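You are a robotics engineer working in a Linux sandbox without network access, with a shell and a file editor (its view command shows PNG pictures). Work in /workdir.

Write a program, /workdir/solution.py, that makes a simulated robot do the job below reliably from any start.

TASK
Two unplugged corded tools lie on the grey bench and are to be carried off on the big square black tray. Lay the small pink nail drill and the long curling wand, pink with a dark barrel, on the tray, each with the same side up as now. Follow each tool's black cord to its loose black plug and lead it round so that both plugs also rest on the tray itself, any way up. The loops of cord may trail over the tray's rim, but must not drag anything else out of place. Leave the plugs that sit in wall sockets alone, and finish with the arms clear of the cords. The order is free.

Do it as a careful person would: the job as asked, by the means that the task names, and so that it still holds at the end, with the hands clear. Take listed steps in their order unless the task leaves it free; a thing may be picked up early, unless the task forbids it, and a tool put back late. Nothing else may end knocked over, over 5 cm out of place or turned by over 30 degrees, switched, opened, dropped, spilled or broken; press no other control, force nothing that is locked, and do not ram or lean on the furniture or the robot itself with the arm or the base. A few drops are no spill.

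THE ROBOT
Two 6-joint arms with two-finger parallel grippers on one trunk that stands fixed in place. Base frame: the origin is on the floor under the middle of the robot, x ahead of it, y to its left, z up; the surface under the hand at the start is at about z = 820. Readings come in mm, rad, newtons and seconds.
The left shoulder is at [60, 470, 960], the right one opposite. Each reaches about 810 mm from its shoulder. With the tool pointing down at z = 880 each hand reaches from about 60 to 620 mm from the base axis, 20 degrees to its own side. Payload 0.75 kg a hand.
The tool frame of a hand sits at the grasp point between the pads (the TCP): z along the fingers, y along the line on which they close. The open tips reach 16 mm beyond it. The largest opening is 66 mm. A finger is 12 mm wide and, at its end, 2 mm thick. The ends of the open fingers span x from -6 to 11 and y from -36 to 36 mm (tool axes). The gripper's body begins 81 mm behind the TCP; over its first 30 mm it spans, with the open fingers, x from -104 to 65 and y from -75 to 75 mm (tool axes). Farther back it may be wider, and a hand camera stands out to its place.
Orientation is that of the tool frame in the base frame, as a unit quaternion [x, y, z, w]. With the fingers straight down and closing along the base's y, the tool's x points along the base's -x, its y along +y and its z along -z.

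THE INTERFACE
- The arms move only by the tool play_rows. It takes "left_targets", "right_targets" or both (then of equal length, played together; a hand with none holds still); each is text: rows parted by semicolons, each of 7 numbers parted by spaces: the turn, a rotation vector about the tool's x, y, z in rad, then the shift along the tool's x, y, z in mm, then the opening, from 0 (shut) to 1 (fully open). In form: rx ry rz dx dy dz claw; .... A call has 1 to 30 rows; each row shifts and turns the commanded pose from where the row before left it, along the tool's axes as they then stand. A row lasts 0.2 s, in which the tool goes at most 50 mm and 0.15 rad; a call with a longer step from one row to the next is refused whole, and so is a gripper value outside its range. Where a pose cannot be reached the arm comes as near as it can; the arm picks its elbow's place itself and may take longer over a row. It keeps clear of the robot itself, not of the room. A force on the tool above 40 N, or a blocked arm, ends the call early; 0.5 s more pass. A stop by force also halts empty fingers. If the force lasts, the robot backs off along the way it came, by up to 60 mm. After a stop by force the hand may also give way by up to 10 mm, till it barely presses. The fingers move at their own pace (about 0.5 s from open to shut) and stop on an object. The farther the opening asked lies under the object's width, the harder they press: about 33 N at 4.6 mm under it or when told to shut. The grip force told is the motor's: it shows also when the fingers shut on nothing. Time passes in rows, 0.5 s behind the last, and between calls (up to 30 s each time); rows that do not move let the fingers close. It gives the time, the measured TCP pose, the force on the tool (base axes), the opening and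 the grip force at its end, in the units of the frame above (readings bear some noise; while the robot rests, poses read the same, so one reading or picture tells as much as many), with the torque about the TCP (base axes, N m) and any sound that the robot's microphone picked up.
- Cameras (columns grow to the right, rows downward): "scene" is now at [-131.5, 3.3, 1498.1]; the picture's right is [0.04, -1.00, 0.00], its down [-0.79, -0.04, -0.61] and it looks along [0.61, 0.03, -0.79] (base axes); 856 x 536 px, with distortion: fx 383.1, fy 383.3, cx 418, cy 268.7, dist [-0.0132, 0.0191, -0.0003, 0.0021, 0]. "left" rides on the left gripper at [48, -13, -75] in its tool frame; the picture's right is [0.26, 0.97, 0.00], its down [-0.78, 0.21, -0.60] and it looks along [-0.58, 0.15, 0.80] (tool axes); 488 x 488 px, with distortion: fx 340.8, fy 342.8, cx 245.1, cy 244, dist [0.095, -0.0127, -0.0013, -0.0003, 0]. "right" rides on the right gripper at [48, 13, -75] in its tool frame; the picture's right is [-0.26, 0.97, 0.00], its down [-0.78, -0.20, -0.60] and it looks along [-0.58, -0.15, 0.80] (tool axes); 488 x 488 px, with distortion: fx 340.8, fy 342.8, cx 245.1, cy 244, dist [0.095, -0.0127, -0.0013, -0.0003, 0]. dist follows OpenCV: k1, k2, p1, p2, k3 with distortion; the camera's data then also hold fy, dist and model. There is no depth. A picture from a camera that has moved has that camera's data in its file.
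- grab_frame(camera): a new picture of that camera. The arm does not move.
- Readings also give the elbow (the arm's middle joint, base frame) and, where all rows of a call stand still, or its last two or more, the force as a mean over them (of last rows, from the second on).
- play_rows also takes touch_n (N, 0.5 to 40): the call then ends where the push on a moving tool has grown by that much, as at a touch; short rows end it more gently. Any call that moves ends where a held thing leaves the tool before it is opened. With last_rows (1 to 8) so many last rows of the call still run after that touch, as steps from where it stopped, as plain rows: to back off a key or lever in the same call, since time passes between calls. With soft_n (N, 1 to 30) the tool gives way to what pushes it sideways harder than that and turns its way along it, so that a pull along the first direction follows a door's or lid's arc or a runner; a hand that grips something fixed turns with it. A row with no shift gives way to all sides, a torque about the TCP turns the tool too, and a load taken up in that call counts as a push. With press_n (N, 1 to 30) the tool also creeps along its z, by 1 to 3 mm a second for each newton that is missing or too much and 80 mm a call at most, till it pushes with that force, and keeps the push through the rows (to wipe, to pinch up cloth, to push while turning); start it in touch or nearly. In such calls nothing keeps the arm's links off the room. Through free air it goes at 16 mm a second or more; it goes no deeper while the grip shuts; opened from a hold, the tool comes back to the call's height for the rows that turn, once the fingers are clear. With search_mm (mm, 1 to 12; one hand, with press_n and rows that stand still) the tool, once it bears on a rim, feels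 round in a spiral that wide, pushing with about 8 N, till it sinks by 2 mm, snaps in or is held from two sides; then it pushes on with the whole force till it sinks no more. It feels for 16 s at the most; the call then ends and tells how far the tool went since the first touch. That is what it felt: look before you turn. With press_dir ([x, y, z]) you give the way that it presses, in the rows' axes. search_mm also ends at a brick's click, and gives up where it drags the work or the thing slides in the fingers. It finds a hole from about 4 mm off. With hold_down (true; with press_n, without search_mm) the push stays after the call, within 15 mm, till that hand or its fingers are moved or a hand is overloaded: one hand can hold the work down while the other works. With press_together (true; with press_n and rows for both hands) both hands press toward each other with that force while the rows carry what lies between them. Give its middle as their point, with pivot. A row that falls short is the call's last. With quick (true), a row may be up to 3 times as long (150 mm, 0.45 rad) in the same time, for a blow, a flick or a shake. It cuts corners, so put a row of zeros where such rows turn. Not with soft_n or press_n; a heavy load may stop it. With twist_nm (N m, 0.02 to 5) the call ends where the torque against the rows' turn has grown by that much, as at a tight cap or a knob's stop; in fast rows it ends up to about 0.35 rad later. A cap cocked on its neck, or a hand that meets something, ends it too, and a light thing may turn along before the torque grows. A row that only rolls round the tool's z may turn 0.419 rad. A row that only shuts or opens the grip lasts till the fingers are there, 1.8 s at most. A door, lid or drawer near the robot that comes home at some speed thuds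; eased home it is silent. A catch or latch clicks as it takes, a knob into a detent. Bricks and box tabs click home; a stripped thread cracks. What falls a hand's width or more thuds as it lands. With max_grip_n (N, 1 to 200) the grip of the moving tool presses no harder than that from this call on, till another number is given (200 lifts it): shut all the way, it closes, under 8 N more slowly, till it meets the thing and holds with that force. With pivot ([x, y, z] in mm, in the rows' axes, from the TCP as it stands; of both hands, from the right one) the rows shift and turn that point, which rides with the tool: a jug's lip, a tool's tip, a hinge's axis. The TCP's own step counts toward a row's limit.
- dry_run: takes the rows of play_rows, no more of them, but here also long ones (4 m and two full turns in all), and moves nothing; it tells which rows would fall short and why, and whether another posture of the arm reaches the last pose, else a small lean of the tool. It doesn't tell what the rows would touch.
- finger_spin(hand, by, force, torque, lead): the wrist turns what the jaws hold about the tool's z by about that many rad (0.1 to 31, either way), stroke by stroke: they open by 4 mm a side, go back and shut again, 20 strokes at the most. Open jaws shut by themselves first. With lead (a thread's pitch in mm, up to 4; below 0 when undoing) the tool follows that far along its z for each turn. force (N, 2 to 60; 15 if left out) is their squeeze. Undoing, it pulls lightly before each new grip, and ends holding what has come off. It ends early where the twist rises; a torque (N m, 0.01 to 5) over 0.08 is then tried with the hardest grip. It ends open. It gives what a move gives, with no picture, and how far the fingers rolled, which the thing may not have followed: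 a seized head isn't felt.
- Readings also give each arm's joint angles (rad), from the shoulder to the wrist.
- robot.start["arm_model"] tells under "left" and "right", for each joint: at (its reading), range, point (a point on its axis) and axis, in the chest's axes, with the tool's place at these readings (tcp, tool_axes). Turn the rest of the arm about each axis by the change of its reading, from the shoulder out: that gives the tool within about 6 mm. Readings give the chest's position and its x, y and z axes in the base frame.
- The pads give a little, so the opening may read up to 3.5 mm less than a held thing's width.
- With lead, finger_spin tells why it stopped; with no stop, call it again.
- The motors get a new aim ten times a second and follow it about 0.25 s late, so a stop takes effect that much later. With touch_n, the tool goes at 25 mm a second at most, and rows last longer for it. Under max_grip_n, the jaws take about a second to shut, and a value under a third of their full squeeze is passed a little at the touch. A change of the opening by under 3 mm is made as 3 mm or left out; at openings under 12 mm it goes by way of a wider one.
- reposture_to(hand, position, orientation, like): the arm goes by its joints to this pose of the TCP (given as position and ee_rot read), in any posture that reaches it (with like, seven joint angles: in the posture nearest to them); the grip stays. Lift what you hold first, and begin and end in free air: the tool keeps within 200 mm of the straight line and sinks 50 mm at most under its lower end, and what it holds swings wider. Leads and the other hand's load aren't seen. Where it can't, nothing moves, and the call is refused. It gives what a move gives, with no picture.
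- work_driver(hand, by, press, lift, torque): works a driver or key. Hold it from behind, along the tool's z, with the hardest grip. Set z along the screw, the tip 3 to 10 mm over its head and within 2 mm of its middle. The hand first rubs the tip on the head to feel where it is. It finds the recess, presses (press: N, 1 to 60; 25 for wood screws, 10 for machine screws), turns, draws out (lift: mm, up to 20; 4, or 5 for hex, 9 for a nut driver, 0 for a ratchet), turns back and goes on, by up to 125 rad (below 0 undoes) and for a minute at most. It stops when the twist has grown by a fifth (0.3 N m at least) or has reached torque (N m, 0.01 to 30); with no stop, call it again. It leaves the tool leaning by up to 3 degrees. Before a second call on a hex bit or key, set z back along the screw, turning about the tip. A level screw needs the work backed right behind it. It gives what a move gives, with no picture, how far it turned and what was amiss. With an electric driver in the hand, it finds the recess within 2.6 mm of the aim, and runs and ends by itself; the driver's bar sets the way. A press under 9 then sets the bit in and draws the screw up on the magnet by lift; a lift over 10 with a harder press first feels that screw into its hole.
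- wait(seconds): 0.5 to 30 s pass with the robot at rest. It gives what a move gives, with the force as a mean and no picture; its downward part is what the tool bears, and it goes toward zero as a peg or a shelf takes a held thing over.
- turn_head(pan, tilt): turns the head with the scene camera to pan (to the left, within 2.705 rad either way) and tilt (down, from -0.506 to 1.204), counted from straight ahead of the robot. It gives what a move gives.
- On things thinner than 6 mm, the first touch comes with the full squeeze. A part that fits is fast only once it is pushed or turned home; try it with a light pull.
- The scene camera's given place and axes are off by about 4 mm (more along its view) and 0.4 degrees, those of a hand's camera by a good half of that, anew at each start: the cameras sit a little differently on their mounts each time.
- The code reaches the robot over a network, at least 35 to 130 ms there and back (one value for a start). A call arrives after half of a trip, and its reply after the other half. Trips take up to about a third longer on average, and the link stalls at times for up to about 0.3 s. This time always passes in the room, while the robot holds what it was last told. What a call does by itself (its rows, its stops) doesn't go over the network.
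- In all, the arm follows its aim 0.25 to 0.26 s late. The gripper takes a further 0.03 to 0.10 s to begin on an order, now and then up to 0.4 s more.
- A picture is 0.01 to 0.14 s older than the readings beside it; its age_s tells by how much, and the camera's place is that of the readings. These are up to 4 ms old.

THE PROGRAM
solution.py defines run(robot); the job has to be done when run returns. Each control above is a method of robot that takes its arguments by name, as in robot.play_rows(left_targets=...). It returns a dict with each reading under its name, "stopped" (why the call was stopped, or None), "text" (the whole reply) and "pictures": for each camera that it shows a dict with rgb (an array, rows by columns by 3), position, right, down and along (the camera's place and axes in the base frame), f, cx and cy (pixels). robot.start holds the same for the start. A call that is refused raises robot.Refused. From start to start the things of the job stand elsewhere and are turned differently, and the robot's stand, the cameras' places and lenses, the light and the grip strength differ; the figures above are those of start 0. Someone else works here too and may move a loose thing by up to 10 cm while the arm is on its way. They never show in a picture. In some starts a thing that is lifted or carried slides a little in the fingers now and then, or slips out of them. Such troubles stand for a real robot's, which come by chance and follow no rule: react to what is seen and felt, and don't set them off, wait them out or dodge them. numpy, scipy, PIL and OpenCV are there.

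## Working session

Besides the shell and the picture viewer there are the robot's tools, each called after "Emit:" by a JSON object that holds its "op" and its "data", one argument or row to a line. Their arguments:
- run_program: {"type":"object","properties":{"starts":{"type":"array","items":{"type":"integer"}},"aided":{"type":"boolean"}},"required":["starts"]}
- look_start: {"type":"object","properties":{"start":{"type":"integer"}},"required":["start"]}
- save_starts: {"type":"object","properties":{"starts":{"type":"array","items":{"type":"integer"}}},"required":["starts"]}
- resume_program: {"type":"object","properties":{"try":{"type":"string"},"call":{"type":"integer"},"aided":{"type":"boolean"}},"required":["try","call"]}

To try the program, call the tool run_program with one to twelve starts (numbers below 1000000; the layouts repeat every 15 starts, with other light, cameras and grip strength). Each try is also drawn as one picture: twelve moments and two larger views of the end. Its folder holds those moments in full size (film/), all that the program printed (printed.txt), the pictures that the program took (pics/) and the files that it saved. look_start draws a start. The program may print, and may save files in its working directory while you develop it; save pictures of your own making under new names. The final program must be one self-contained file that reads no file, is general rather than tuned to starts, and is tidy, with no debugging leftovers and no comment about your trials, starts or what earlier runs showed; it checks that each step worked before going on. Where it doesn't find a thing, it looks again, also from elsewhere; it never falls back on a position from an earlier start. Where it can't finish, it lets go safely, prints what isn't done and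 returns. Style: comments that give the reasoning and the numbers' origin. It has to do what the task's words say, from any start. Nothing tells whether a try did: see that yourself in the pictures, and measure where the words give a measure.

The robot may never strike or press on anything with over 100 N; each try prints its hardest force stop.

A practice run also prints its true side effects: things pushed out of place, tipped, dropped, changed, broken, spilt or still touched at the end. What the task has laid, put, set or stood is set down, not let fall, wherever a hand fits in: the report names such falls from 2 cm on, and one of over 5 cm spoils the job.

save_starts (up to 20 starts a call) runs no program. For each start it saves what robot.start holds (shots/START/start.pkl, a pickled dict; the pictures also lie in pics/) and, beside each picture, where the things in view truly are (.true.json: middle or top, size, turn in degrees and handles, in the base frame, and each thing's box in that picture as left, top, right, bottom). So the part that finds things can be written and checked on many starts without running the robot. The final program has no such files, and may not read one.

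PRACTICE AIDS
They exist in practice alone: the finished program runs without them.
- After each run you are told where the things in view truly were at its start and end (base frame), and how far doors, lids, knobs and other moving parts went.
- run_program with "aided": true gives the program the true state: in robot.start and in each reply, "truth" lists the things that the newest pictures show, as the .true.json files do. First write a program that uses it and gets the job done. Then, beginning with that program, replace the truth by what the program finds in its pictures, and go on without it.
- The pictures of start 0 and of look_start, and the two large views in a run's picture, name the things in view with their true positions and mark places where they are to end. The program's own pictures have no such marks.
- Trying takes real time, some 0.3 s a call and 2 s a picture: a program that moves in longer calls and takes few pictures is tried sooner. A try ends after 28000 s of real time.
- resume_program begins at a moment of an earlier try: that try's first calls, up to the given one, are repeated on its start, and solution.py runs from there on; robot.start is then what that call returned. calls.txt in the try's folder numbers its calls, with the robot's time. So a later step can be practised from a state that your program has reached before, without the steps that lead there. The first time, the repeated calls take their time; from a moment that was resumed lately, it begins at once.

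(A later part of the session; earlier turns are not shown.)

```bash
cd /workdir/dev; cat parts/30_find.py parts/40_cords.py
```

```text
# ---------------------------------------------------------------- finding the tray and the tools

def find_front_edge(view):
    """The x of the bench's front edge: where, coming from the robot, grey takes over."""
    plain = (view.light > 0.72) & (np.abs(view.red) < 0.1) & (np.abs(view.blue) < 0.1)
    share = view.from_above(plain, BENCH_Z)[:, np.abs(MAP_Y) < 450].mean(1)
    return MAP_X[np.argmax(ndimage.median_filter(share, 9) > 0.4)] + 3.0


def find_box(view, image, size, unknown):
    """The pose of a low box of this size, or None: a rectangle in which `image` is high
    just inside the border and low just outside. `unknown` pixels vote neither way."""
    seen = view.from_above(image * (1 - unknown) + 0.3 * unknown, BENCH_Z + 0.6 * size[2])[::2, ::2]
    span = np.arange(-240.0, 241.0, 2 * CELL)
    offsets = np.stack(np.meshgrid(span, span, [0.0], indexing="ij"), -1)[:, :, 0]
    best = (0.0, 0.0, 0.0, 0.0)
    limit = 45 if size[0] == size[1] else 90
    for yaw in np.radians(np.arange(-limit, limit, 4.5)):
        reach = outside(Pose((0, 0, 0), yaw), size, offsets)
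        inner, outer = (reach > -22) & (reach < -4), (reach > 4) & (reach < 22)
        score = cv2.filter2D(seen, -1, inner / inner.sum() - outer / outer.sum())
        score[:, np.abs(MAP_Y[::2]) > 640] = 0      # the parked hands
        i, j = np.unravel_index(score.argmax(), score.shape)
        best = max(best, (score[i, j], MAP_X[2 * i], MAP_Y[2 * j], yaw))
    if best[0] < 0.52:      # a corner of any larger thing makes under 0.5
        return None
    return fit_box(view, (2 * image - 1) * (1 - unknown), size, Pose((best[1], best[2], BENCH_Z), best[3]), 3)


def fit_box(view, vote, size, start, step):
    """Fit a low box's silhouette. Where the votes leave it open, it stays at `start`."""
    corners = standing_box(size)

    def pose_of(p):
        return Pose(start.position + (p[0], p[1], 0), start.yaw + p[2] / TRAY_HALF)

    return pose_of(climb(lambda p: view.overlap(vote, [pose_of(p).place(corners)]) - 5 * length(p),
                         np.zeros(3), [step] * 3)[1])


def tool_likeness(view, shape, pink, centres, yaw):
    """How well a tool with this heading matches at each centre; about 1 for the tool."""
    def mean(image, xs, ys, z=0.0):
        offsets = np.array([(x, y, z) for x in xs for y in ys], float) @ turn_z(yaw).T
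        return view.sample(image, centres[:, None] + offsets).mean(1)

    half = shape.size[0] / 2
    spine = np.linspace(8 - half, half - 8, 9)
    score = (mean(pink, spine, (-8, 0, 8)) - 0.5 * mean(pink, spine, (-30, 30))
             - 0.3 * mean(pink, (-half - 14, half + 18), (-5, 5)))
    depth = mean(view.red, spine, (-4, 4))
    if shape is WAND:
        return (score + 0.5 * (mean(view.dark, range(100, 200, 20), (-5, 5)) - 1)
                + 0.4 * (mean(pink, (218, 224), (-4, 4)) - 0.6) - 4 * np.maximum(depth - 0.16, 0))
    brown_bit = ramp(mean(view.red - view.blue, (101, 106, 111), (0,)), 0.06, 0.2)
    gaudy = mean(view.gaudy, np.linspace(-100, 100, 11), (-40, -20, 0, 20, 40))  # the hair clips
    return score + 0.25 * brown_bit - 4 * np.maximum(0.17 - depth, 0) - 1.5 * gaudy


def fit_tool(view, shape, vote, start, free_height):
    """Fit the silhouette of a tool's pink parts. Returns the pose and the share of
    the silhouette that is pink."""
    parts = [shape.body, WAND_TIP] if shape is WAND else [shape.body]
    area = view.mask([start.place(p) for p in parts]).sum()
    bright = ramp(view.light, 0.55, 0.75) * (vote < 0)      # where the barrel can't be

    def pose_of(p):
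        moved = start.place((p[0], p[1], 0.0))
        return Pose(view.at_height(moved, moved[2] + p[2]), start.yaw + p[3])

    def score(p):
        # The height is known to some 6 mm; the silhouette's size may correct that.
        doubt = 0.01 * area * (p[2] / 6) ** 2
        if shape is WAND:
            doubt += 0.6 * view.overlap(bright, [pose_of(p).place(WAND_BARREL)])
        return view.overlap(vote, [pose_of(p).place(part) for part in parts]) - doubt

    pose = pose_of(climb(score, np.zeros(4), (6, 4, 4 * free_height, 0.04))[1])
    placed = [pose.place(part) for part in parts]
    seen = max(view.overlap(vote != 0, placed), 0.4 * area, 1.0)
    return pose, view.overlap(vote > 0, placed) / seen


def find_tool(view, shape, tray, pink):
    """A tool's pose from the head camera, or None."""
    z = BENCH_Z + shape.rest
    core = blur(view.from_above(pink, z), 2.5) > 0.3
    core[(MAP_X < 150) | (MAP_X > 820)] = False
    centres = GRID[::2, ::2][core[::2, ::2]] + z * UP
    if not len(centres):
        return None
    yaws = np.radians(np.arange(-180, 180, 3))
    scores = np.array([tool_likeness(view, shape, pink, centres, yaw) for yaw in yaws])
    k, n = np.unravel_index(scores.argmax(), scores.shape)
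    if scores[k, n] < 0.5:
        return None
    centre = centres[n]
    if np.abs(tray.local(centre)[:2]).max() < TRAY_HALF:
        centre = view.at_height(centre, TRAY_FLOOR + shape.rest)
    return fit_tool(view, shape, 2 * pink - 0.9, Pose(centre, yaws[k]), False)[0]
# ---------------------------------------------------------------- finding the plugs and the cords

TRACE_Z = BENCH_Z + 8.0     # between a cord that lies flat and one that crosses a rim
TRACE_CELL = 2 * CELL
TRACE_STEP = 6              # cells; with 32 headings each step ends on its own cell
TRACE_HEADINGS = np.arange(32) * np.pi / 16
TRACE_MOVES = np.round(TRACE_STEP * along(TRACE_HEADINGS)[:, :2]).astype(int)


def tray_floor(view, tray):
    """The pixels that show the inside of the tray."""
    half = TRAY_INNER - 3
    square = [(x, y, 0.0) for x in (-half, half) for y in (-half, half)]
    floor, rim = (view.mask([tray.place(square) + (z - BENCH_Z) * UP]) for z in (TRAY_FLOOR, TRAY_RIM))
    return floor * rim > 0.5


def rubber_image(view, tray, span, big, covered):
    """How much each pixel looks like cord or plug, and the brightness of what lies
    behind things narrower than `span` pixels. `big` masks the large dark things, `covered` the tools.

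    On the bench, rubber is darker than its background. On the tray it is lighter by a
    sixth or more and lacks the tray's brown tinge.
    """
    smooth = blur(view.light, 1.0)
    disc = cv2.getStructuringElement(cv2.MORPH_ELLIPSE, (span, span))
    behind = cv2.morphologyEx(np.maximum(smooth, 0.9 * big), cv2.MORPH_CLOSE, disc)
    gloss = 0.2 * ramp(view.steepness(), 0.72, 0.85)    # seen from above, it mirrors the lamps
    rubber = ramp(view.light / np.maximum(behind, 0.05), 0.85, 0.7) * ramp(view.light - gloss, 0.64, 0.44)
    rubber = rubber * (1 - 0.7 * big)
    behind = np.where(big > 0.5, 0.4, behind)
    floor = tray_floor(view, tray)
    plain = floor & (cv2.dilate(smooth, np.ones((5, 5))) < 0.55) & (covered < 0.1)
    light, weight = np.log(blur(view.light, 0.6) + 0.01), plain
    for _ in range(3):
        # The tray's own shade is a mean without what stands out: a near one follows its
        # gloss, a wide one bridges the shadows on it.
        near, wide = (blur(light * weight, sigma) / np.maximum(blur(weight, sigma), 1e-6)
                      for sigma in (span / 3, 0.8 * span))
        shade = np.maximum(near, wide - 0.05)
        weight = plain * np.maximum(ramp(np.abs(blur(light - shade, 1.5)), 0.14, 0.05), 0.02)
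    hue = view.red / np.exp(light)
    contrast = (light - shade) / 0.2 + ((np.percentile(hue[floor], 35) - hue) / 0.2).clip(-0.1)
    rubber[floor] = (ramp(contrast, 0.25, 0.9) * ramp(view.light, 1.05, 0.9))[floor]
    rubber *= 1 - covered
    return rubber * ramp(np.maximum(np.abs(view.red), np.abs(view.blue)), 0.13, 0.07), behind


def full_contrast(behind):
    """In log brightness, rubber differs from the bench by over 0.45, from dark things by 0.12."""
    return 0.12 + 0.33 * ramp(behind, 0.45, 0.85)


def plug_candidates(view, rubber, behind):
    """Places of rubber blobs of a plug's size, as (score, centre); a clear plug scores 0.9."""
    z = BENCH_Z + PLUG.rest
    span = np.arange(-46.0, 47.0, CELL)
    radius = np.hypot(*np.meshgrid(span, span))
    core, ring = radius < 17, (radius > 34) & (radius < 44)
    # A plug's top may mirror just the tray's colour, so that only its sides show.
    filled = (rubber + cv2.morphologyEx(rubber, cv2.MORPH_CLOSE, np.ones((7, 7)))) / 2
    score = (cv2.filter2D(view.from_above(filled, z), -1, core / core.sum())
             - 0.6 * cv2.filter2D(view.from_above(rubber, z), -1, ring / ring.sum()))
    score[(MAP_X < 170) | (MAP_X > 780)] = 0     # the wall sockets lie beyond
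    score[:, np.abs(MAP_Y) > 700] = 0            # and so do the parked hands
    peaks = (score == ndimage.maximum_filter(score, 21)) & (score > 0.25)
    light, blobs = np.log(blur(view.light, 0.8) + 0.01), []
    for value, centre in zip(score[peaks], GRID[peaks] + z * UP):
        # Unlike a shadow, a plug has a sharp edge on every ray from its middle.
        rays = centre + (along(TRACE_HEADINGS) @ view.axes.T)[:, None] * np.arange(9.0, 33.0)[:, None]
        profile = view.sample(light, rays)
        steps = np.abs(profile[:, 5:] - profile[:, :-5]) / full_contrast(view.sample(behind, rays[:, 5:]))
        blobs.append((value - 0.5 * ramp(steps.max(1), 1.2, 0.4).mean(), centre))
    return blobs


def step_costs(view, rubber, behind, tray, hidden, front_edge):
    """What it costs a traced cord to pass each cell with each heading: 0 along a
    visible line of rubber, 1 over bare bench, about half where a cord could be unseen."""
    floor = tray_floor(view, tray)
    ink = view.from_above(-np.log(np.maximum(view.light, 0.05)), TRACE_Z)
    on_tray = view.from_above(rubber * floor, TRACE_Z)
    expected = full_contrast(view.from_above(behind, TRACE_Z))
    reach = np.abs(tray.local(GRID)[..., :2]).max(-1)
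    expected[reach < TRAY_HALF + 3] = 1e3       # the rim would pass for a cord
    blank = 0.55 + 0.45 * ramp(view.from_above(behind, TRACE_Z), 0.5, 0.7)
    blank[reach < TRAY_INNER - 12] = 0.8
    blank[hidden] = blank[MAP_X < front_edge] = 0.45
    cells = np.stack(np.meshgrid(np.arange(len(MAP_Y)), np.arange(len(MAP_X))), -1)[::2, ::2]

    def shifted(image, offset):
        return cv2.remap(image, (cells + offset[1::-1] / CELL).astype(np.float32), None,
                         cv2.INTER_LINEAR, borderMode=cv2.BORDER_REPLICATE)

    span = np.arange(-14.0, 15.0, CELL)
    offsets = np.stack(np.meshgrid(span, span, [0.0], indexing="ij"), -1)[:, :, 0]
    costs = []
    for angle, move in zip(TRACE_HEADINGS, TRACE_MOVES):
        local = offsets @ turn_z(angle)
        kernel = np.exp(-(local[..., 1] / 2.0) ** 2) * (np.abs(local[..., 0]) < 11)
        middle, side = np.r_[-move, 0] * TRACE_CELL / 2, along(angle + np.pi / 2)
        line = 0.0
        for image, full in ((ink, shifted(expected, middle)), (on_tray, 0.5)):
            image = cv2.filter2D(image, -1, kernel / kernel.sum())
            for off in (-1.5, 1.5):
                left, mid, right = (shifted(image, middle + (off + d) * side) for d in (-8, 0, 8))
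                line = np.maximum(line, ramp((mid - np.maximum(left, right)) / full, 0.15, 1.0))
        if abs(np.cos(angle)) < 0.5:            # the edge itself would pass for a cord
            line[MAP_X[::2] < front_edge + 4] *= 0.25
        costs.append(shifted(blur(blank, 3), middle) * (1 - line))
    return np.array(costs, np.float32)


class Trace:
    """The cheapest lines of a cord's length from one point to everywhere, by dynamic
    programming over place and heading. The fixed length forbids short cuts where a
    cord crosses itself or is hidden. Costs are counted in hundredths, for speed."""

    BENDS = (2, 4, 8, 11, 14, 17)   # each further 11 degrees within one step
    KINK = 200                      # any turn at all: a raised loop seen edge-on
    NEVER = 20000

    def __init__(self, costs, start, cord_length, expected=None):
        """`expected` is a line near which the cord should run, step for step."""
        self.steps = cord_length / (TRACE_STEP * TRACE_CELL)
        self.places = GRID[::2, ::2] + TRACE_Z * UP
        costs = np.round(100 * costs).astype(np.int16)
        first = np.minimum(length(self.places - start) ** 2 / 2, self.NEVER).astype(np.int16)
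        self.totals = [np.repeat(first[None], 32, 0)]
        for n in range(int(self.steps) + 4):
            total = self.totals[-1][np.arange(-len(self.BENDS), 32 + len(self.BENDS)) % 32]
            for bend in self.BENDS:
                total = np.minimum(total[1:-1], np.minimum(total[:-2], total[2:]) + bend)
            total = np.minimum(total, total.min(0) + self.KINK)
            total[:, :TRACE_STEP] = total[:, :, :TRACE_STEP] = self.NEVER   # no way round the map
            total = costs + [np.roll(t, m, (0, 1)) for t, m in zip(total, TRACE_MOVES)]
            if expected is not None:
                near = resample(expected, int(self.steps) + 1)[min(n + 1, int(self.steps))]
                total += np.int16(25 * ramp(length(self.places - near), 35, 180))
            self.totals.append(total)

    def line_to(self, centre, yaw):
        """(cost, line) of the best cord that runs into a plug seen at this place, and
        with this heading if that is known."""
        offset = centre - self.places
        i, j = np.nonzero(length(offset) < 50)
        aim = wrap(TRACE_HEADINGS[:, None] - heading(offset[i, j]))
        ending = 1.5 * aim ** 2 + ((length(offset[i, j]) + PLUG.anchor[0]) / 10) ** 2
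        if yaw is not None:
            ending += 20 * wrap(heading(offset[i, j]) - yaw) ** 2
        options = np.array([total[:, i, j] / 100 + ending + 0.08 * (n - self.steps) ** 2
                            for n, total in enumerate(self.totals)])
        steps, k, m = np.unravel_index(options.argmin(), options.shape)
        turns = np.abs((np.arange(32) + 16) % 32 - 16)
        bends = np.r_[0, np.cumsum(self.BENDS), [self.KINK] * 16][turns]
        cells = [np.array([i[m], j[m]])]
        for total in self.totals[:steps][::-1]:
            cells.append((cells[-1] - TRACE_MOVES[k]) % total.shape[1:])
            k = np.argmin(total[:, cells[-1][0], cells[-1][1]] + np.roll(bends, k))
        return options.min(), self.places[tuple(np.array(cells[::-1]).T)]


def fit_plug(view, vote, start, yaws, doubt):
    """Fit a plug's silhouette near a pose, from each of these headings. The cord may
    have rolled it. `doubt` is the cost of 1 rad of roll or 10 mm of height, as a share
    of the silhouette. Returns the pose and the share of the silhouette that is rubber."""
    area = view.mask(parts_of(PLUG, start)).sum()

    def score(p):
        penalty = doubt * area * (p[4] ** 2 + ((p[2] - start.position[2]) / 10) ** 2)
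        pose = Pose(view.at_height(np.r_[p[:2], start.position[2]], p[2]), p[3], p[4])
        return view.overlap(vote, parts_of(PLUG, pose)) - penalty

    _, p = max((climb(score, (*start.position, yaw, start.roll), (4, 4, 3, 0.2, 0.3)) for yaw in yaws),
               key=lambda fit: fit[0])
    pose = Pose(view.at_height(np.r_[p[:2], start.position[2]], p[2]), p[3], p[4])
    seen = max(view.overlap(vote != 0, parts_of(PLUG, pose)), 0.4 * area, 1.0)
    return pose, view.overlap(vote > 0, parts_of(PLUG, pose)) / seen
```

```bash
cd /workdir/dev; cat parts/50_survey.py parts/55_close.py parts/60_model.py
```

```text
# ---------------------------------------------------------------- the survey

class NotFound(Exception):
    pass


class Survey:
    """All that one picture of the head camera shows.

    What the robot has done and seen since the last one helps to settle doubts, as where
    the two cords run together: `expected` holds, for each tool, points of its cord up to
    the plug's middle; `sighted` the pose of its plug, if a hand camera has seen that;
    `missed` places where a hand camera has found nothing.
    """

    def __init__(self, picture, expected=(), sighted=(), missed=()):
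        middle = (GRID[..., 0] > 260) & (GRID[..., 0] < 700) & (np.abs(GRID[..., 1]) < 540)
        self.view = view = View(picture, GRID[middle][::13] + BENCH_Z * UP)
        self.find_boxes()
        self.tools, pink = {}, view.pink
        covered = np.zeros(view.shape, np.float32)
        for shape in (WAND, DRILL):
            self.tools[shape] = pose = find_tool(view, shape, self.tray, pink * (1 - covered))
            if pose is None:
                raise NotFound("the " + shape.name)
            covered = np.maximum(covered, cv2.dilate(view.mask(parts_of(shape, pose)), np.ones((3, 3))))
        # 1/11 rad is twice a plug's width, as the head sees it.
        self.rubber, behind = rubber_image(view, self.tray, int(picture["f"] / 11) | 1, self.big, covered)
        self.covered = covered
        hidden = view.from_above(np.max([covered, view.gaudy, pink], 0), TRACE_Z) > 0.4
        costs = step_costs(view, self.rubber, behind, self.tray, hidden, self.front_edge)
        blobs = [(score - 0.3 * any(length(centre - place) < 25 for place in missed), centre)
                 for score, centre in plug_candidates(view, self.rubber, behind)]
        self.follow_cords(costs, blobs, expected, sighted)

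    def find_boxes(self):
        view = self.view
        self.front_edge = find_front_edge(view)
        # The robot's own dark base shows in front of the bench.
        big = view.mask([rounded_box((0, -700, BENCH_Z), (self.front_edge - 2, 700, BENCH_Z + 2), 1)])
        self.tray = find_box(view, view.dark, TRAY_SIZE, np.maximum(big, view.pink))
        if self.tray is None:
            raise NotFound("the tray")
        big = np.maximum(big, view.mask([self.tray.place(standing_box(TRAY_SIZE))]))
        lilac = ramp(blur(view.blue + view.red, 1), 0.02, 0.06) * ramp(view.blue, 0.0, 0.025)
        self.mixer = find_box(view, lilac, MIXER_SIZE, big)
        depth = distance_to(view.from_above(lilac, BENCH_Z + MIXER_SIZE[2]) < 0.5)[MAP_X < 800]
        if self.mixer is None and depth.max() > 30:     # burnt out, all but the disc near its front
            self.mixer = Pose(GRID[np.unravel_index(depth.argmax(), depth.shape)] + (58, 0, BENCH_Z), 0)
        self.scale = find_box(view, view.dark, SCALE_SIZE, big)
        if self.scale is not None:
            big = np.maximum(big, view.mask([self.scale.place(standing_box(SCALE_SIZE))]))
        self.big = ramp(blur(big, 0.7), 0.1, 0.6)

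    def follow_cords(self, costs, blobs, expected, sighted):
        """Trace each tool's cord to each blob that could be a plug, and keep the best pair."""
        view, options = self.view, []
        for shape, pose in self.tools.items():
            hint, ends = None, [(score, centre, None) for score, centre in blobs if score > 0.2]
            if shape in expected:
                hint = view.at_height(expected[shape], TRACE_Z)
                ends = [(score - 0.3 * ramp(length(centre - expected[shape][-1]), 20, 140), centre, None)
                        for score, centre, _ in ends]
            if shape in sighted:
                ends = [(1.0, sighted[shape].position, sighted[shape].yaw)]
            trace = Trace(costs, view.at_height(pose.place(shape.anchor), TRACE_Z), CORD_LENGTH[shape], hint)
            options.append([])
            for score, centre, yaw in ends:
                cost, line = trace.line_to(view.at_height(centre, TRACE_Z), yaw)
                options[-1].append((cost - 20 * score, centre, line))
        pairs = [(a, b) for a in options[0] for b in options[1] if length(a[1] - b[1]) > 30]
        if not pairs:
            raise NotFound("a plug")
        note("pairs", [(round(float(a[0] + b[0]), 1), a[1][:2].round().tolist(), b[1][:2].round().tolist()) for a, b in sorted(pairs, key=lambda p: p[0][0] + p[1][0])[:3]])  #DEV
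        self.plugs, self.lines, self.doubts = {}, {}, {}
        vote = (2 * self.rubber - 1) * (1 - self.covered) * np.maximum(1 - self.big, tray_floor(view, self.tray))
        for shape, (cost, centre, line) in zip(self.tools, min(pairs, key=lambda pair: pair[0][0] + pair[1][0])):
            if outside(self.tray, TRAY_SIZE, centre) < 0:
                centre = view.at_height(centre, TRAY_FLOOR + PLUG.rest)
            yaw = heading(view.at_height(centre, TRACE_Z) - line[-1])
            self.plugs[shape] = (sighted[shape] if shape in sighted else
                                 fit_plug(view, vote, Pose(centre, yaw), yaw + np.array([-0.3, 0.3]), 0.05)[0])
            # A clear cord and plug cost about -13; a line forced through to a shadow, over 0.
            self.lines[shape], self.doubts[shape] = line, max(cost + 2, 0)

    def tray_in(self, picture):
        """The tray's pose in a later picture from the same head pose, with an arm in the way.
        The tray can't be where the bench shows, nor where another dark thing was before."""
        view = View(picture, self.bare_bench(), self.view.grey)
        before = view.mask([self.tray.place(standing_box(TRAY_SIZE))])
        possible = np.maximum(ramp(view.light, 0.8, 0.62), view.pink) * np.maximum(before, 1 - self.view.dark)
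        return fit_box(view, 2 * possible - 1, TRAY_SIZE, self.tray, 8)

    def bare_bench(self):
        """Points of the bench's top with nothing on or near them."""
        view = self.view
        plain = (np.abs(blur(view.light, 1) - 1) < 0.2) & (np.maximum(view.pink, view.gaudy) < 0.3)
        bare = (distance_to(view.from_above(plain, BENCH_Z) < 0.5) > 16) & (GRID[..., 0] < 760)
        return GRID[::3, ::3][bare[::3, ::3]] + BENCH_Z * UP

    def crossed(self, shape):
        """Whether this tool's cord runs across the other tool, over it or under it."""
        other = other_tool(shape)
        footprint = discs_at(other, self.tools[other].position, self.tools[other].yaw)
        return gaps(as_discs(self.lines[shape]), footprint).min() < 0

    def on_tray(self, shape):
        """Whether this tool, and whether its plug, lies inside the rim and on no other thing."""
        things = [(s, pose) for s in self.tools for s, pose in ((s, self.tools[s]), (PLUG, self.plugs[s]))]
        answers = []
        for kind, pose in ((shape, self.tools[shape]), (PLUG, self.plugs[shape])):
            discs = discs_at(kind, pose.position, pose.yaw)
            # Of two things that overlap, the smaller one counts as lying on top.
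            under = [discs_at(s, p.position, p.yaw) for s, p in things
                     if p is not pose and s.size[0] >= kind.size[0]]
            answers.append(tray_margin(self.tray, kind, discs) > -6
                           and all(gaps(discs[:1] if kind is PLUG else discs, d).min() > -12 for d in under))
        return answers
# ---------------------------------------------------------------- close looks with a hand camera

def edge_images(view):
    """For 12 directions across an edge, how clear an edge each pixel has. A step of 15 %
    in brightness counts in full, so a plug on the tray counts as much as on the bench."""
    angles, images = np.arange(12) * np.pi / 12, 0.0
    for channel in (np.log(view.light + 0.05), 2.0 * view.red / (blur(view.light, 1) + 0.1)):
        down, right = np.gradient(blur(channel, 1.3))
        across = np.abs([right * np.cos(a) + down * np.sin(a) for a in angles])
        images = np.maximum(images, np.tanh(np.maximum(across - np.roll(across, 6, 0) - 0.008, 0) / 0.035))
    return images


def outline_of(view, parts):
    """Pixels along the silhouette of two convex parts, and the direction across it at each."""
    hulls = [cv2.convexHull(view.project(part).astype(np.float32))[:, 0] for part in parts]
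    pixels, directions = [], []
    for hull, other, count in zip(hulls, hulls[::-1], (61, 31)):
        ring = resample(np.vstack([hull, hull[:1]]), count)
        middles = (ring[1:] + ring[:-1]) / 2
        free = [cv2.pointPolygonTest(other, tuple(point), False) < 0 for point in middles]
        pixels.append(middles[free])
        directions.append(np.round(heading(np.diff(ring, axis=0))[free] * 12 / np.pi + 6).astype(int) % 12)
    return np.vstack(pixels), np.concatenate(directions)


def plug_close_up(view, expected, spread):
    """The plug's pose and a measure of the match (over 0.5 for a plug), from its outline.
    `spread` is how far in mm it may lie from where it is expected."""
    edges = edge_images(view)
    not_rubber = blur(np.maximum(ramp(view.light, 0.6, 0.95), view.gaudy), 2)
    filling = 0.6 * PLUG.body[::13]
    pixel = length(expected.position - view.eye) / view.lens["f"]
    shifts = np.stack(np.meshgrid(*[np.arange(-2.5 * spread, 2.5 * spread, 2.0) / pixel] * 2), -1).reshape(-1, 2)

    def match(pose, images, shift):
        pixels, directions = outline_of(view, parts_of(PLUG, pose))
        limit = np.array(view.shape[::-1]) - 1
        (u, v), (a, b) = (np.clip(p + shift[:, None] + 0.5, 0, limit).astype(int).T
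                          for p in (pixels, view.project(pose.place(filling))))
        doubt = (0.02 * (length(shift) * pixel / spread) ** 2 + 0.015 * pose.roll ** 2 + 0.03 * pose.dip ** 2
                 + 0.02 * ((pose.position[2] - expected.position[2]) / 8) ** 2
                 + 0.04 * min(abs(wrap(pose.yaw - expected.yaw)), 1.0))
        return images[directions[:, None], v, u].mean(0) - 0.3 * not_rubber[b, a].mean(0) - doubt

    coarse = np.array([blur(cv2.dilate(image, np.ones((5, 5))), 1.5) for image in edges])
    fine = np.array([blur(cv2.dilate(image, np.ones((3, 3))), 1.2) for image in edges])
    starts = []
    for yaw in expected.yaw + np.radians(np.arange(0, 360, 15)):
        for tilt in ((0.0, 0.0), (-0.6, 0.0), (0.6, 0.0), (1.5, 0.0), (0.0, 0.8)):
            scores = match(Pose(expected.position, yaw, *tilt), coarse, shifts)
            moved = expected.position + view.axes[:, :2] @ shifts[scores.argmax()] * pixel
            starts.append((scores.max(), *view.at_height(moved, expected.position[2]), yaw, *tilt))

    def pose_of(p):
        return Pose(view.at_height(np.r_[p[:2], expected.position[2]], p[2]), *p[3:])

    def score(p):
        far = 0.02 * (length(p[:2] - expected.position[:2]) / spread) ** 2
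        return match(pose_of(p), fine, np.zeros((1, 2)))[0] - far

    value, best = max((climb(score, start[1:], (2, 2, 5, 0.12, 0.25, 0.25), 3)
                       for start in sorted(starts)[-8:]), key=lambda fit: fit[0])
    return pose_of(best), value


def tool_close_up(view, shape, expected):
    """A tool's pose and the share of its silhouette that is pink. Dark pixels may be a
    finger or a cord in front of it, so they count little."""
    hue, lit = blur(view.red / (view.light + 0.1), 1.5), view.light > 0.5
    inside = lit & (view.mask([expected.place(shape.body)]) > 0.5)
    if inside.sum() < 100:
        return expected, 0.0
    # The wand is so pale that the threshold has to come from the picture itself. The
    # bench beside it catches up to half of its hue.
    plain, full = np.percentile(hue[lit], 30).clip(-0.03, 0.02), np.percentile(hue[inside], 75)
    pink = ramp((hue - plain) / max(full - plain, 0.05), 0.42, 0.68)
    pink *= ramp(view.light, 0.36, 0.5) * (1 - view.gaudy)
    pink[ndimage.binary_fill_holes(pink > 0.9)] = 1     # the switch and the lamp
    return fit_tool(view, shape, (2 * pink - 0.9) * (1 - 0.6 * view.dark), expected, True)
# ---------------------------------------------------------------- the cord's model

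LINKS = 16              # about 55 mm each; the last one is the plug
BENDING_LENGTH = 185.0  # the cube root of stiffness over weight per length
FRICTION = 0.45
PLUG_FRICTION = 0.22    # a plug tumbles over its pins sooner than it would slide
PLUG_WEIGHT = 1100.0    # forces are counted in mm of cord that weigh as much
ROOT_STIFFNESS = 3.0    # of the joint in the tool, against the others
MEMORY = 0.8            # how far a cord strives back to the shape in which it first lay


def skew(v):
    matrix = np.zeros(v.shape + (3,), v.dtype)
    matrix[..., [2, 0, 1], [1, 2, 0]] = v
    return matrix - matrix.swapaxes(-1, -2)


def small_turn(v):
    """Like turn(), for short vectors, and much quicker (Cayley's formula)."""
    half = skew(v / 2)
    return np.eye(3, dtype=v.dtype) + (half + half @ half) * (2 / (1 + (v * v).sum(-1) / 4))[..., None, None]


def turn_between(start, end):
    """The rotation vectors, in the base frame, that take one set of frames to another."""
    m = end @ np.ascontiguousarray(start.swapaxes(-1, -2))
    sine = (m - m.swapaxes(-1, -2))[..., [2, 0, 1], [1, 2, 0]]
    size = length(sine) + 1e-6
    return sine * (np.arctan2(size, m[..., 0, 0] + m[..., 1, 1] + m[..., 2, 2] - 1) / size)[..., None]


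class Cords:
    """Many copies of one cord: a chain of springy links, fixed in its tool, that sags,
    slides on the bench with friction and catches under the scale's plate. Each
    link's frame has x along it."""

    FIELDS = ("root", "root_axes", "frames", "rest", "stuck", "load", "tension", "stiffness", "friction",
              "beside", "shove")
    CHAIN = 2 * np.eye(LINKS) - np.eye(LINKS, k=1) - np.eye(LINKS, k=-1)
    MOVED_BY = np.kron(np.tri(LINKS), np.ones((3, 3))).astype(np.float32)

    def __init__(self, shape, pose, points):
        """One cord, at ease as it runs through these points, the last being the plug's middle."""
        self.root, self.root_axes = pose.place(shape.anchor), pose.axes
        steps = np.diff(np.vstack([self.root, points]), axis=0)
        link = length(steps[:-1]).mean()
        self.lengths = np.float32(length(steps))
        self.weights = np.float32([link] * (LINKS - 1) + [PLUG_WEIGHT])
        self.radii = np.float32([CORD_RADIUS] * (LINKS - 2) + [PLUG.rest - 4] * 2)
        self.frames = turn_z(heading(steps)) @ turn(np.outer(np.arcsin(unit(steps)[:, 2]), (0, -1, 0)))
        self.rest = np.vstack([pose.axes[None], self.frames[:-1]]).swapaxes(1, 2) @ self.frames
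        self.stuck, self.load, self.tension = points[:, :2], self.weights, self.weights
        self.stiffness, self.friction = BENDING_LENGTH ** 3 / link, [FRICTION] * (LINKS - 2) + [PLUG_FRICTION] * 2
        self.beside = np.zeros(LINKS)   # which nodes are beside the scale, not above it
        self.shove = 0.0                # the force on the scale
        for name in Cords.FIELDS:
            setattr(self, name, np.float32([getattr(self, name)]))

    def take(self, index):
        """Copies of the cords with these indices."""
        other = copy.copy(self)
        for name in self.FIELDS:
            setattr(other, name, getattr(self, name)[np.asarray(index)])
        return other

    def nodes(self):
        return self.root[:, None] + np.cumsum(self.lengths[:, None] * self.frames[..., 0], 1)

    def moments(self):
        """The moment with which each joint turns the link after it."""
        eased = np.concatenate([self.root_axes[:, None], self.frames[:, :-1]], 1) @ self.rest
        moments = self.stiffness[:, None, None] * turn_between(self.frames, eased)
        moments[:, 0] *= ROOT_STIFFNESS
        return moments

    def energy(self):
        """What the cords' bends have stored."""
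        return (self.moments() ** 2).sum((1, 2)) / (2 * self.stiffness)

    def settle(self, ground, plug=None, pull=None):
        """Let the cords come to rest, by a few Newton steps on the links' turns.

        `plug` holds the plugs' (positions, axes) while they are in the hand. `pull` ties
        the nodes to where they stick with springs this stiff, in place of friction.
        """
        count, eye = len(self.root), np.eye(3, dtype=np.float32)
        chain = self.CHAIN.copy()
        chain[-1, -1] = 1 if plug is None else 31
        chain[0, 0] = 1 + ROOT_STIFFNESS
        springs = self.stiffness[:, None, None] * np.kron(chain + 0.02 * np.eye(LINKS), eye).astype(np.float32)
        for _ in range(4):
            tangents = self.frames[..., 0]
            arms, nodes = self.lengths[:, None] * tangents, self.nodes()
            moments = self.moments()
            torques = moments.copy()
            torques[:, :-1] -= moments[:, 1:]

            # Each node is held along three directions: away from the scale, by its side and by
            # friction; along that side, by friction; and off the ground.
            floor, slope_x, slope_y, out_x, out_y, offset = np.moveaxis(ground[cell_of(nodes)], -1, 0)
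            ways = np.stack([out_x, out_y, 0 * floor, -out_y, out_x, 0 * floor,
                             -slope_x, -slope_y, 0 * floor + 1], -1).reshape(count, LINKS, 3, 3)
            apart, underside = out_x * nodes[..., 0] + out_y * nodes[..., 1] + offset, nodes[..., 2] - self.radii
            # The plate overhangs, so a node that has come against the side can't slip off upward.
            low = underside < (BENCH_Z + SCALE_TOP) / 2
            self.beside = np.where(self.beside, low | (apart < 10), low & (apart > 0))
            gap = underside - np.where((apart < 0) & ~self.beside, SCALE_TOP, floor) - 1
            side = np.float32(120) * (self.beside & (apart < self.radii))
            slip = nodes[..., :2] - self.stuck
            firm = np.empty_like(nodes)
            firm[..., :2] = (self.friction * self.load / np.maximum(length(slip), 2)
                             if pull is None else pull)[..., None]
            firm[..., 2] = self.weights / (1 + np.maximum(gap, 0))
            pushes = -firm * np.dstack([(ways[..., :2, :2] @ slip[..., None])[..., 0], np.minimum(gap, 0)])
            firm[..., 0] += side
            pushes[..., 0] += side * (self.radii - apart)
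            if plug is not None:
                ways[:, -1], firm[:, -1] = eye, 500
                pushes[:, -1] = 500 * (plug[0] - nodes[:, -1])
                torques[:, -1] += 30 * self.stiffness[:, None] * turn_between(self.frames[:, -1], plug[1])

            levers = skew(arms).reshape(count, -1, 3)
            torques += np.cross(arms, self.carried(pushes, ways))
            slopes = ways.reshape(count, -1, 3) @ levers.swapaxes(1, 2) * self.MOVED_BY
            system = slopes.swapaxes(1, 2) @ (slopes * (firm + 0.1).reshape(count, -1, 1)) + springs
            swing = (self.tension * self.lengths)[..., None, None] * (
                eye - tangents[..., None] * tangents[..., None, :])     # a taut link resists turning
            np.einsum("biaic->biac", system.reshape(count, LINKS, 3, LINKS, 3))[...] += swing
            step = np.linalg.solve(system, torques.reshape(count, -1, 1))
            pushes -= firm * (slopes @ step).reshape(firm.shape)
            self.load = 0.5 * self.load + 0.5 * np.where(gap < 3, pushes[..., 2], 0).clip(0, 3 * self.weights)
            self.tension = length(self.carried(pushes, ways))
            step *= 0.5 / np.maximum(np.abs(step).max(1, keepdims=True), 0.5)
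            self.frames = small_turn(step.reshape(arms.shape)) @ self.frames
        self.shove = length(((pushes[..., 0].clip(0) * (side > 0))[..., None] * ways[:, :, 0])[:, :-1].sum(1))
        if pull is None:
            slip = self.nodes()[..., :2] - self.stuck
            self.stuck = self.stuck + slip * (1 - 2 / np.maximum(length(slip), 2))[..., None]

    def carried(self, pushes, ways):
        """The force that each link passes on."""
        forces = (pushes[..., None, :] @ ways)[..., 0, :]
        forces[..., 2] -= self.weights
        return np.cumsum(forces[:, ::-1], 1)[:, ::-1]
```

```bash
cd /workdir/dev; cat parts/65_reach.py parts/70_bench.py parts/80_arm.py
```

```text
# ---------------------------------------------------------------- what the arms can do

UPPER_ARM, FOREARM, HAND = 306.0, 300.0, 200.0      # from the robot's arm model
WRIST_REACH = 570.0     # of 606: stretched further, the joints' friction passes for a collision
DOWN = np.diag([-1.0, 1.0, -1.0])

# The fingers' backs and the corners of the gripper's body and camera, in the tool frame.
HAND_POINTS = np.array([(x, y, -40) for x in (-15, 20) for y in (-52, 52)]
                       + [(x, y, -81) for x in (-45, 45) for y in (-75, 0, 75)]
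                       + [(-104, 0, -95), (70, 0, -70), (0, 0, -200)], float)


def shoulder_of(side):
    """Side is 1 for the left arm and -1 for the right one."""
    return np.array([60.0, 0.0, 960.0]) + np.multiply.outer(side, (0.0, 470.0, 0.0))


def within_reach(side, position, axes):
    """The hand's axes, leant away from the shoulder just enough for the wrist to reach."""
    out, fingers = position - shoulder_of(side), axes[..., 2]
    far = length(out)
    allowed = np.arccos(np.clip((far ** 2 + HAND ** 2 - WRIST_REACH ** 2) / (2 * HAND * far), -1, 1))
    actual = np.arccos(np.clip((fingers * out).sum(-1) / far, -1, 1))
    return turn(unit(np.cross(fingers, out)) * np.maximum(actual - allowed, 0)[..., None]) @ axes


def posture(side, positions, axes):
    """The wrist's place from the shoulder and its three joints' angles, with the elbow up,
    along paths of the hand."""
    wrist = positions - HAND * axes[..., 2] - shoulder_of(side)
    far = length(wrist)
    slope = np.arcsin(wrist[..., 2] / far) - np.arccos(
        np.clip((far ** 2 + FOREARM ** 2 - UPPER_ARM ** 2) / (2 * far * FOREARM), -1, 1))
    forearm = along(heading(wrist)) * np.cos(slope)[..., None] + np.multiply.outer(np.sin(slope), UP)
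    level, hinge = along(heading(wrist) + np.pi / 2), unit(np.cross(forearm, axes[..., 2]))
    bend = np.arccos(np.clip((forearm * axes[..., 2]).sum(-1), -1, 1))
    twist = np.arccos(np.clip((level * hinge).sum(-1), -1, 1))
    roll = np.unwrap(np.arctan2((hinge * axes[..., 0]).sum(-1), (hinge * axes[..., 1]).sum(-1)))
    return wrist, twist, bend, np.abs(roll)


def strain(side, positions, axes):
    """A cost for paths of the hand; infinite where a joint would come near its end or
    the wrist would pass through straight."""
    wrist, twist, bend, roll = posture(side, positions, axes)
    far = length(wrist)
    barred = ((far > WRIST_REACH + 2) | (far < 150) | (twist > 1.3) | (bend < 0.33) | (bend > 2.05)
              | (roll > 2.8) | (np.abs(heading(wrist)) > 1.9) | (length(wrist[..., :2]) < 110))
    return np.where(barred, np.inf, 0.3 * ramp(far, 540, 570) + 0.6 * ramp(bend, 0.55, 0.33)
                    + 0.5 * ramp(roll, 2.4, 2.8) + 0.5 * ramp(twist, 0.7, 1.3)).max(-1)
# ---------------------------------------------------------------- the bench as one cord meets it

def discs_at(shape, positions, yaws):
    """A thing's footprint as discs (x, y, radius), for one pose or many."""
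    return shape.discs @ turn_z(yaws).swapaxes(-1, -2) + (positions * (1, 1, 0))[..., None, :]


def gaps(first, second):
    """For each of the first discs, the gap to the nearest of the second."""
    first, second = first[..., None, :], second[..., None, :, :]
    return (length(first[..., :2] - second[..., :2]) - first[..., 2] - second[..., 2]).min(-1)


def tray_margin(tray, shape, discs):
    """How far inside the rim a thing lies. A plug's sleeve may stand out over it."""
    discs = discs[..., :1, :] if shape is PLUG else discs
    return (TRAY_INNER - TRAY_HALF - outside(tray, TRAY_SIZE, discs) - discs[..., 2]).min(-1)


def as_discs(nodes):
    return nodes * (1, 1, 0) + (0, 0, CORD_RADIUS)


class Bench:
    """Maps of all but one tool and its plug: the ground on which its cord lies, what
    that cord may drag or catch on, and what the hand has to clear."""

    def __init__(self, survey, shape):
        view, self.survey = survey.view, survey
        self.height, self.drag, self.snag = np.zeros((3,) + GRID.shape[:2], np.float32)
        on_bench = (GRID[..., 0] > survey.front_edge + 20) & (np.abs(GRID[..., 1]) < 740)
        free = on_bench & ~grown(view.from_above(survey.big + survey.covered, TRACE_Z) > 0.5, 14)

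        def region(image, radius):
            return opened((view.from_above(image, TRACE_Z) > 0.5) & free, radius)

        # Drag is the cost of each mm that a cord slides on a thing: light ones go along.
        # Snag is the cost of each mm that it presses on into a thing's side.
        foil = region(ndimage.binary_closing(blur(view.blue, 1.5) < -0.04, iterations=3), 20)
        self.add(grown(foil, 6), 1, drag=0.06)
        coloured = region(view.gaudy, 3)
        coloured |= region(view.pink, 3) & grown(coloured, 45)
        standing = region(view.light > 1.14, 10) & ~grown(foil, 10) | coloured & (GRID[..., 0] > 690)
        if survey.mixer is not None:
            standing &= outside(survey.mixer, MIXER_SIZE, GRID) > 30
        standing &= (GRID[..., 0] > 660) | (np.abs(GRID[..., 1]) > 540) & (GRID[..., 0] > 480)    # not glare
        self.add(grown(standing, 10), 150, drag=0.01)
        self.add(grown(coloured & ~standing, 14), 18, drag=0.06, snag=0.06)     # hair clips
        if survey.mixer is not None:
            self.add(outside(survey.mixer, MIXER_SIZE, GRID) < 8, MIXER_SIZE[2], drag=0.001, snag=0.02)
        rim = outside(survey.tray, TRAY_SIZE, GRID)
        self.add(rim < 6, TRAY_SIZE[2], snag=0.004)
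        self.add(rim < -11, TRAY_FLOOR - BENCH_Z)

        other = other_tool(shape)
        self.others = np.vstack([discs_at(s, p.position, p.yaw)
                                 for s, p in ((other, survey.tools[other]), (PLUG, survey.plugs[other]))])
        self.other_cord = as_discs(survey.lines[other])
        self.add(np.any([grown(marked(self.others[self.others[:, 2] > r - 8]), r) for r in (12, 20, 28)], 0),
                 36, drag=0.01, snag=0.03)

        # For each cell: the ground's height and slope, and the scale's nearest side as a plane.
        lying = blur(self.height * (self.height < 100), 5)
        self.off_scale = GRID[..., 0] + 1e3
        if survey.scale is not None:
            plate = opened(outside(survey.scale, SCALE_SIZE, GRID) < 0, 25)
            self.off_scale = blur(distance_to(plate) - distance_to(~plate), 2)
            self.add(self.off_scale < 8, SCALE_SIZE[2], drag=0.002)
        self.outward = along(heading(np.dstack(np.gradient(self.off_scale))))
        self.ground = np.float32(np.dstack([BENCH_Z + lying, *np.gradient(lying, CELL), self.outward[..., :2],
                                            self.off_scale - (self.outward * GRID).sum(-1)]))
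        self.tall = np.where(self.height > 100, 320, self.height)   # any of them may be the lamp
        self.tall[MAP_X < 200] = 20                                 # the robot's base
        self.tall[MAP_X > 800] = 300                                # the row of bottles
        for side in (1, -1):
            self.tall[length((GRID - shoulder_of(side))[..., :2]) < 100] = 200
        if survey.mixer is not None:
            x, y, _ = np.moveaxis(survey.mixer.local(GRID), -1, 0)
            self.tall[(np.abs(y) < 55) & (x > -140)] = 500          # its head overhangs its foot
            self.add((np.abs(y) < 50) & (x > 50), 500, drag=0.02)
        self.overhung = ramp(distance_to(self.tall > 400), 50, 0)
        self.room = distance_to((self.tall > 0) | ~on_bench)
        self.cord = self.cord_points(shape)
        self.way_round = None if survey.scale is None else self.way_along_cord()

    def add(self, mask, height, drag=0.0, snag=0.0):
        self.height[mask], self.drag[mask], self.snag[mask] = height, drag, snag

    def cord_points(self, shape):
        """The traced cord as the model's nodes: on the ground, and rising to its two ends."""
        survey, view = self.survey, self.survey.view
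        tool, plug, line = survey.tools[shape], survey.plugs[shape], survey.lines[shape].copy()
        line[[0, -1]] = view.at_height(np.array([tool.place(shape.anchor), plug.place(PLUG.anchor)]), TRACE_Z)
        points = resample(line, LINKS)[1:]
        cells = cell_of(points)
        depth = -self.off_scale[cells]
        z = self.ground[cells][:, 0] + CORD_RADIUS
        if depth.max() < 25:    # a cord that only skirts the scale lies beside or behind it
            points += self.outward[cells] * (depth + 6).clip(0)[:, None]
        else:
            z += SCALE_SIZE[2] * ramp(depth, -70, -10)
        z[-3:] = np.maximum(z[-3:], plug.position[2] - np.array([20, 10, 0]))
        z[0] = max(z[0], tool.position[2] - 6)
        return np.vstack([view.at_height(points, z), plug.position])

    def way_along_cord(self):
        """Waypoints that lead the plug back along its cord, above the scale and ever higher.
        The height stays under the length passed, so the cord peels off the bench slack."""
        scale, heights = self.survey.scale, np.array([250.0, 330, 420, 505, 570, 580])
        passed = [250, 370, 460, 540, 620, 740]
        points = scale.local(resample(self.cord[::-1], 760)[passed])
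        points = scale.place(np.clip(points, (-np.inf, -SCALE_SIZE[1] / 2, 0), (np.inf, SCALE_SIZE[1] / 2, 0)))
        shoulder = shoulder_of(np.sign(scale.position[1]))
        out = (points - shoulder) * (1, 1, 0)
        reach = np.sqrt((WRIST_REACH + HAND - 35) ** 2 - (BENCH_Z + heights - shoulder[2]) ** 2)
        return points - unit(out) * (length(out) - reach).clip(0)[:, None] + np.outer(heights, UP)

    def rubbing(self, before, after):
        """The cost of one step of the cords' motion."""
        cells = cell_of(after)
        top, moved = BENCH_Z + self.height[cells], np.maximum(length((after - before)[..., :2]) - 0.5, 0)
        return (moved * (self.drag[cells] * ramp(after[..., 2] - top, 22, 6)
                         + self.snag[cells] * ramp(before[..., 2] - top, -1, -10)
                         + 0.03 * self.overhung[cells] * ramp(after[..., 2] - BENCH_Z, 100, 170))).max(-1)

    def nearing(self, before, after):
        """The cost of a low stretch of cord closing in on the scale sideways, as if to slip under it."""
        cells = cell_of(after)
        outward, tangents = self.outward[cells], unit(np.gradient(after, axis=1))
        closing = (((before - after) * outward).sum(-1) - 0.3).clip(0) * (1 - (tangents * outward).sum(-1) ** 2)
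        return 0.15 * (closing * ramp(self.off_scale[cells], 50, 15) * ramp(after[..., 2] - SCALE_TOP, 1, -8)).max(-1)

    def lasso(self, cords):
        """How surely each cord lies round the scale, as seen from the tray."""
        cells = cell_of(cords)
        beyond = (self.outward[cells] * unit(cords - self.survey.tray.position)).sum(-1)
        return ramp((ramp(cords[..., 2] - SCALE_TOP, 5, -5) * ramp(self.off_scale[cells], 160, 100)
                     * ramp(beyond, 0.2, 0.6)).mean(-1), 0.18, 0.33)

    def bumping(self, points, clearance):
        """The cost of these points of a hand or its load coming near what stands about."""
        room = points[..., 2] - BENCH_Z - self.tall[cell_of(points)]
        return 6 * ramp(room.reshape(len(points), -1).min(1), clearance, clearance - 25)
# ---------------------------------------------------------------- moving the arms

FULL_OPENING = 66.0
ROW_TURN = 0.14         # a row may turn by 0.15 rad at most
PARK = np.array([260.0, 0.0, 160.0])    # from the shoulder: there the arm hides none of the things


class Stopped(Exception):
    pass


class Arm:
    """Rows are steps from the commanded pose, so that is kept here beside the measured one."""

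    def __init__(self, robot, side):
        self.robot, self.side, self.name = robot, side, "left" if side > 0 else "right"
        self.read(robot.start)
        self.aim, self.aim_axes, self.opening = self.position, self.axes, FULL_OPENING

    def read(self, reply):
        self.position = np.array(reply[self.name + "_position"], float)
        self.axes = Rotation.from_quat(reply[self.name + "_ee_rot"]).as_matrix()
        self.width = reply[self.name + "_grip_width"]
        self.reply = reply  #DEV

    def play(self, rows):
        for first in range(0, len(rows), 30):
            text = ";".join(" ".join("%.5f" % value for value in (*row, self.opening / FULL_OPENING))
                            for row in rows[first:first + 30])
            reply = self.robot.play_rows(**{self.name + "_targets": text})
            self.read(reply)
            note("   ", self.name, reply["time_s"], self.aim.round(), (self.position - self.aim).round(1), "F", reply[self.name + "_force"], "w", self.width, "q", np.array(reply[self.name + "_joint angles"]), reply["stopped"] or "")  #DEV
            if reply["stopped"]:
                self.stop(reply["stopped"])
        # The soft joints give by up to 35 mm and 0.06 rad; much more is a pose out of reach.
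        if (length(self.position - self.aim) > 55
                or Rotation.from_matrix(self.axes.T @ self.aim_axes).magnitude() > 0.2):
            self.stop("the arm fell short")

    def stop(self, reason):
        self.aim, self.aim_axes = self.position, self.axes
        raise Stopped(reason)

    def follow(self, positions, axes, step):
        """Go through these poses, by at most `step` mm a row."""
        rows = []
        for position, frame in zip(positions, axes):
            spin, shift = Rotation.from_matrix(self.aim_axes.T @ frame).as_rotvec(), position - self.aim
            count = int(max(length(spin) / ROW_TURN, length(shift) / step) - 1e-3) + 1
            rows += [(*spin / count, *shift @ self.aim_axes @ turn(spin * k / count) / count)
                     for k in range(count)]
            self.aim, self.aim_axes = position, frame
        self.play(rows)

    def arrive(self, position, axes, step):
        """Go on downward to a pose. The arm trails its aim by the same few mm as long as
        it keeps its direction, so the aim is set off by that much."""
        self.follow([position + self.aim - self.position], [axes], step)

    def swing(self, position, axes):
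        """Go straight through free air, turning the way round that the wrist's roll allows."""
        change, ways = axes @ self.aim_axes.T, []
        short = np.arctan2(change[1, 0] - change[0, 1], change[0, 0] + change[1, 1])
        for spin in (short, short - np.copysign(2 * np.pi, short)):
            tilt = Rotation.from_matrix(turn_z(-spin) @ change).as_rotvec()
            count = int(max((abs(spin) + length(tilt)) / ROW_TURN, length(position - self.aim) / 40)) + 2
            shares = np.linspace(0, 1, count)
            positions = self.aim + np.outer(shares, position - self.aim)
            frames = turn_z(shares * spin) @ turn(np.outer(shares, tilt)) @ self.aim_axes
            ways.append((positions[1:], within_reach(self.side, positions, frames)[1:]))
        self.follow(*min(ways, key=lambda way: posture(self.side, *way)[3].max()), 40)

    def set_opening(self, opening):
        self.opening = min(opening, FULL_OPENING)
        self.play([(0.0,) * 6] * 2)

    def park(self):
        """Draw the empty fingers out along themselves, rise and go to the parking place."""
        place = shoulder_of(self.side) + PARK
        for _ in range(3):
            try:
                if self.aim[2] < BENCH_Z + 110:
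                    back = self.aim - np.outer((45, 90), self.aim_axes[:, 2]) + np.outer((0, 45), UP)
                    self.follow(back, [self.aim_axes, within_reach(self.side, back[1], self.aim_axes)], 25)
                self.opening = FULL_OPENING
                self.swing(place, DOWN)
                return
            except Stopped:
                continue
        # Elbow up, facing ahead, with the wrist bent down and unturned.
        self.read(self.robot.reposture_to(hand=self.name, position=place.tolist(), orientation=[0, 1, 0, 0],
                                          like=[0, -0.3, 0, 1.7, 0, 1.7, 0]))
        self.aim, self.aim_axes = self.position, self.axes
```

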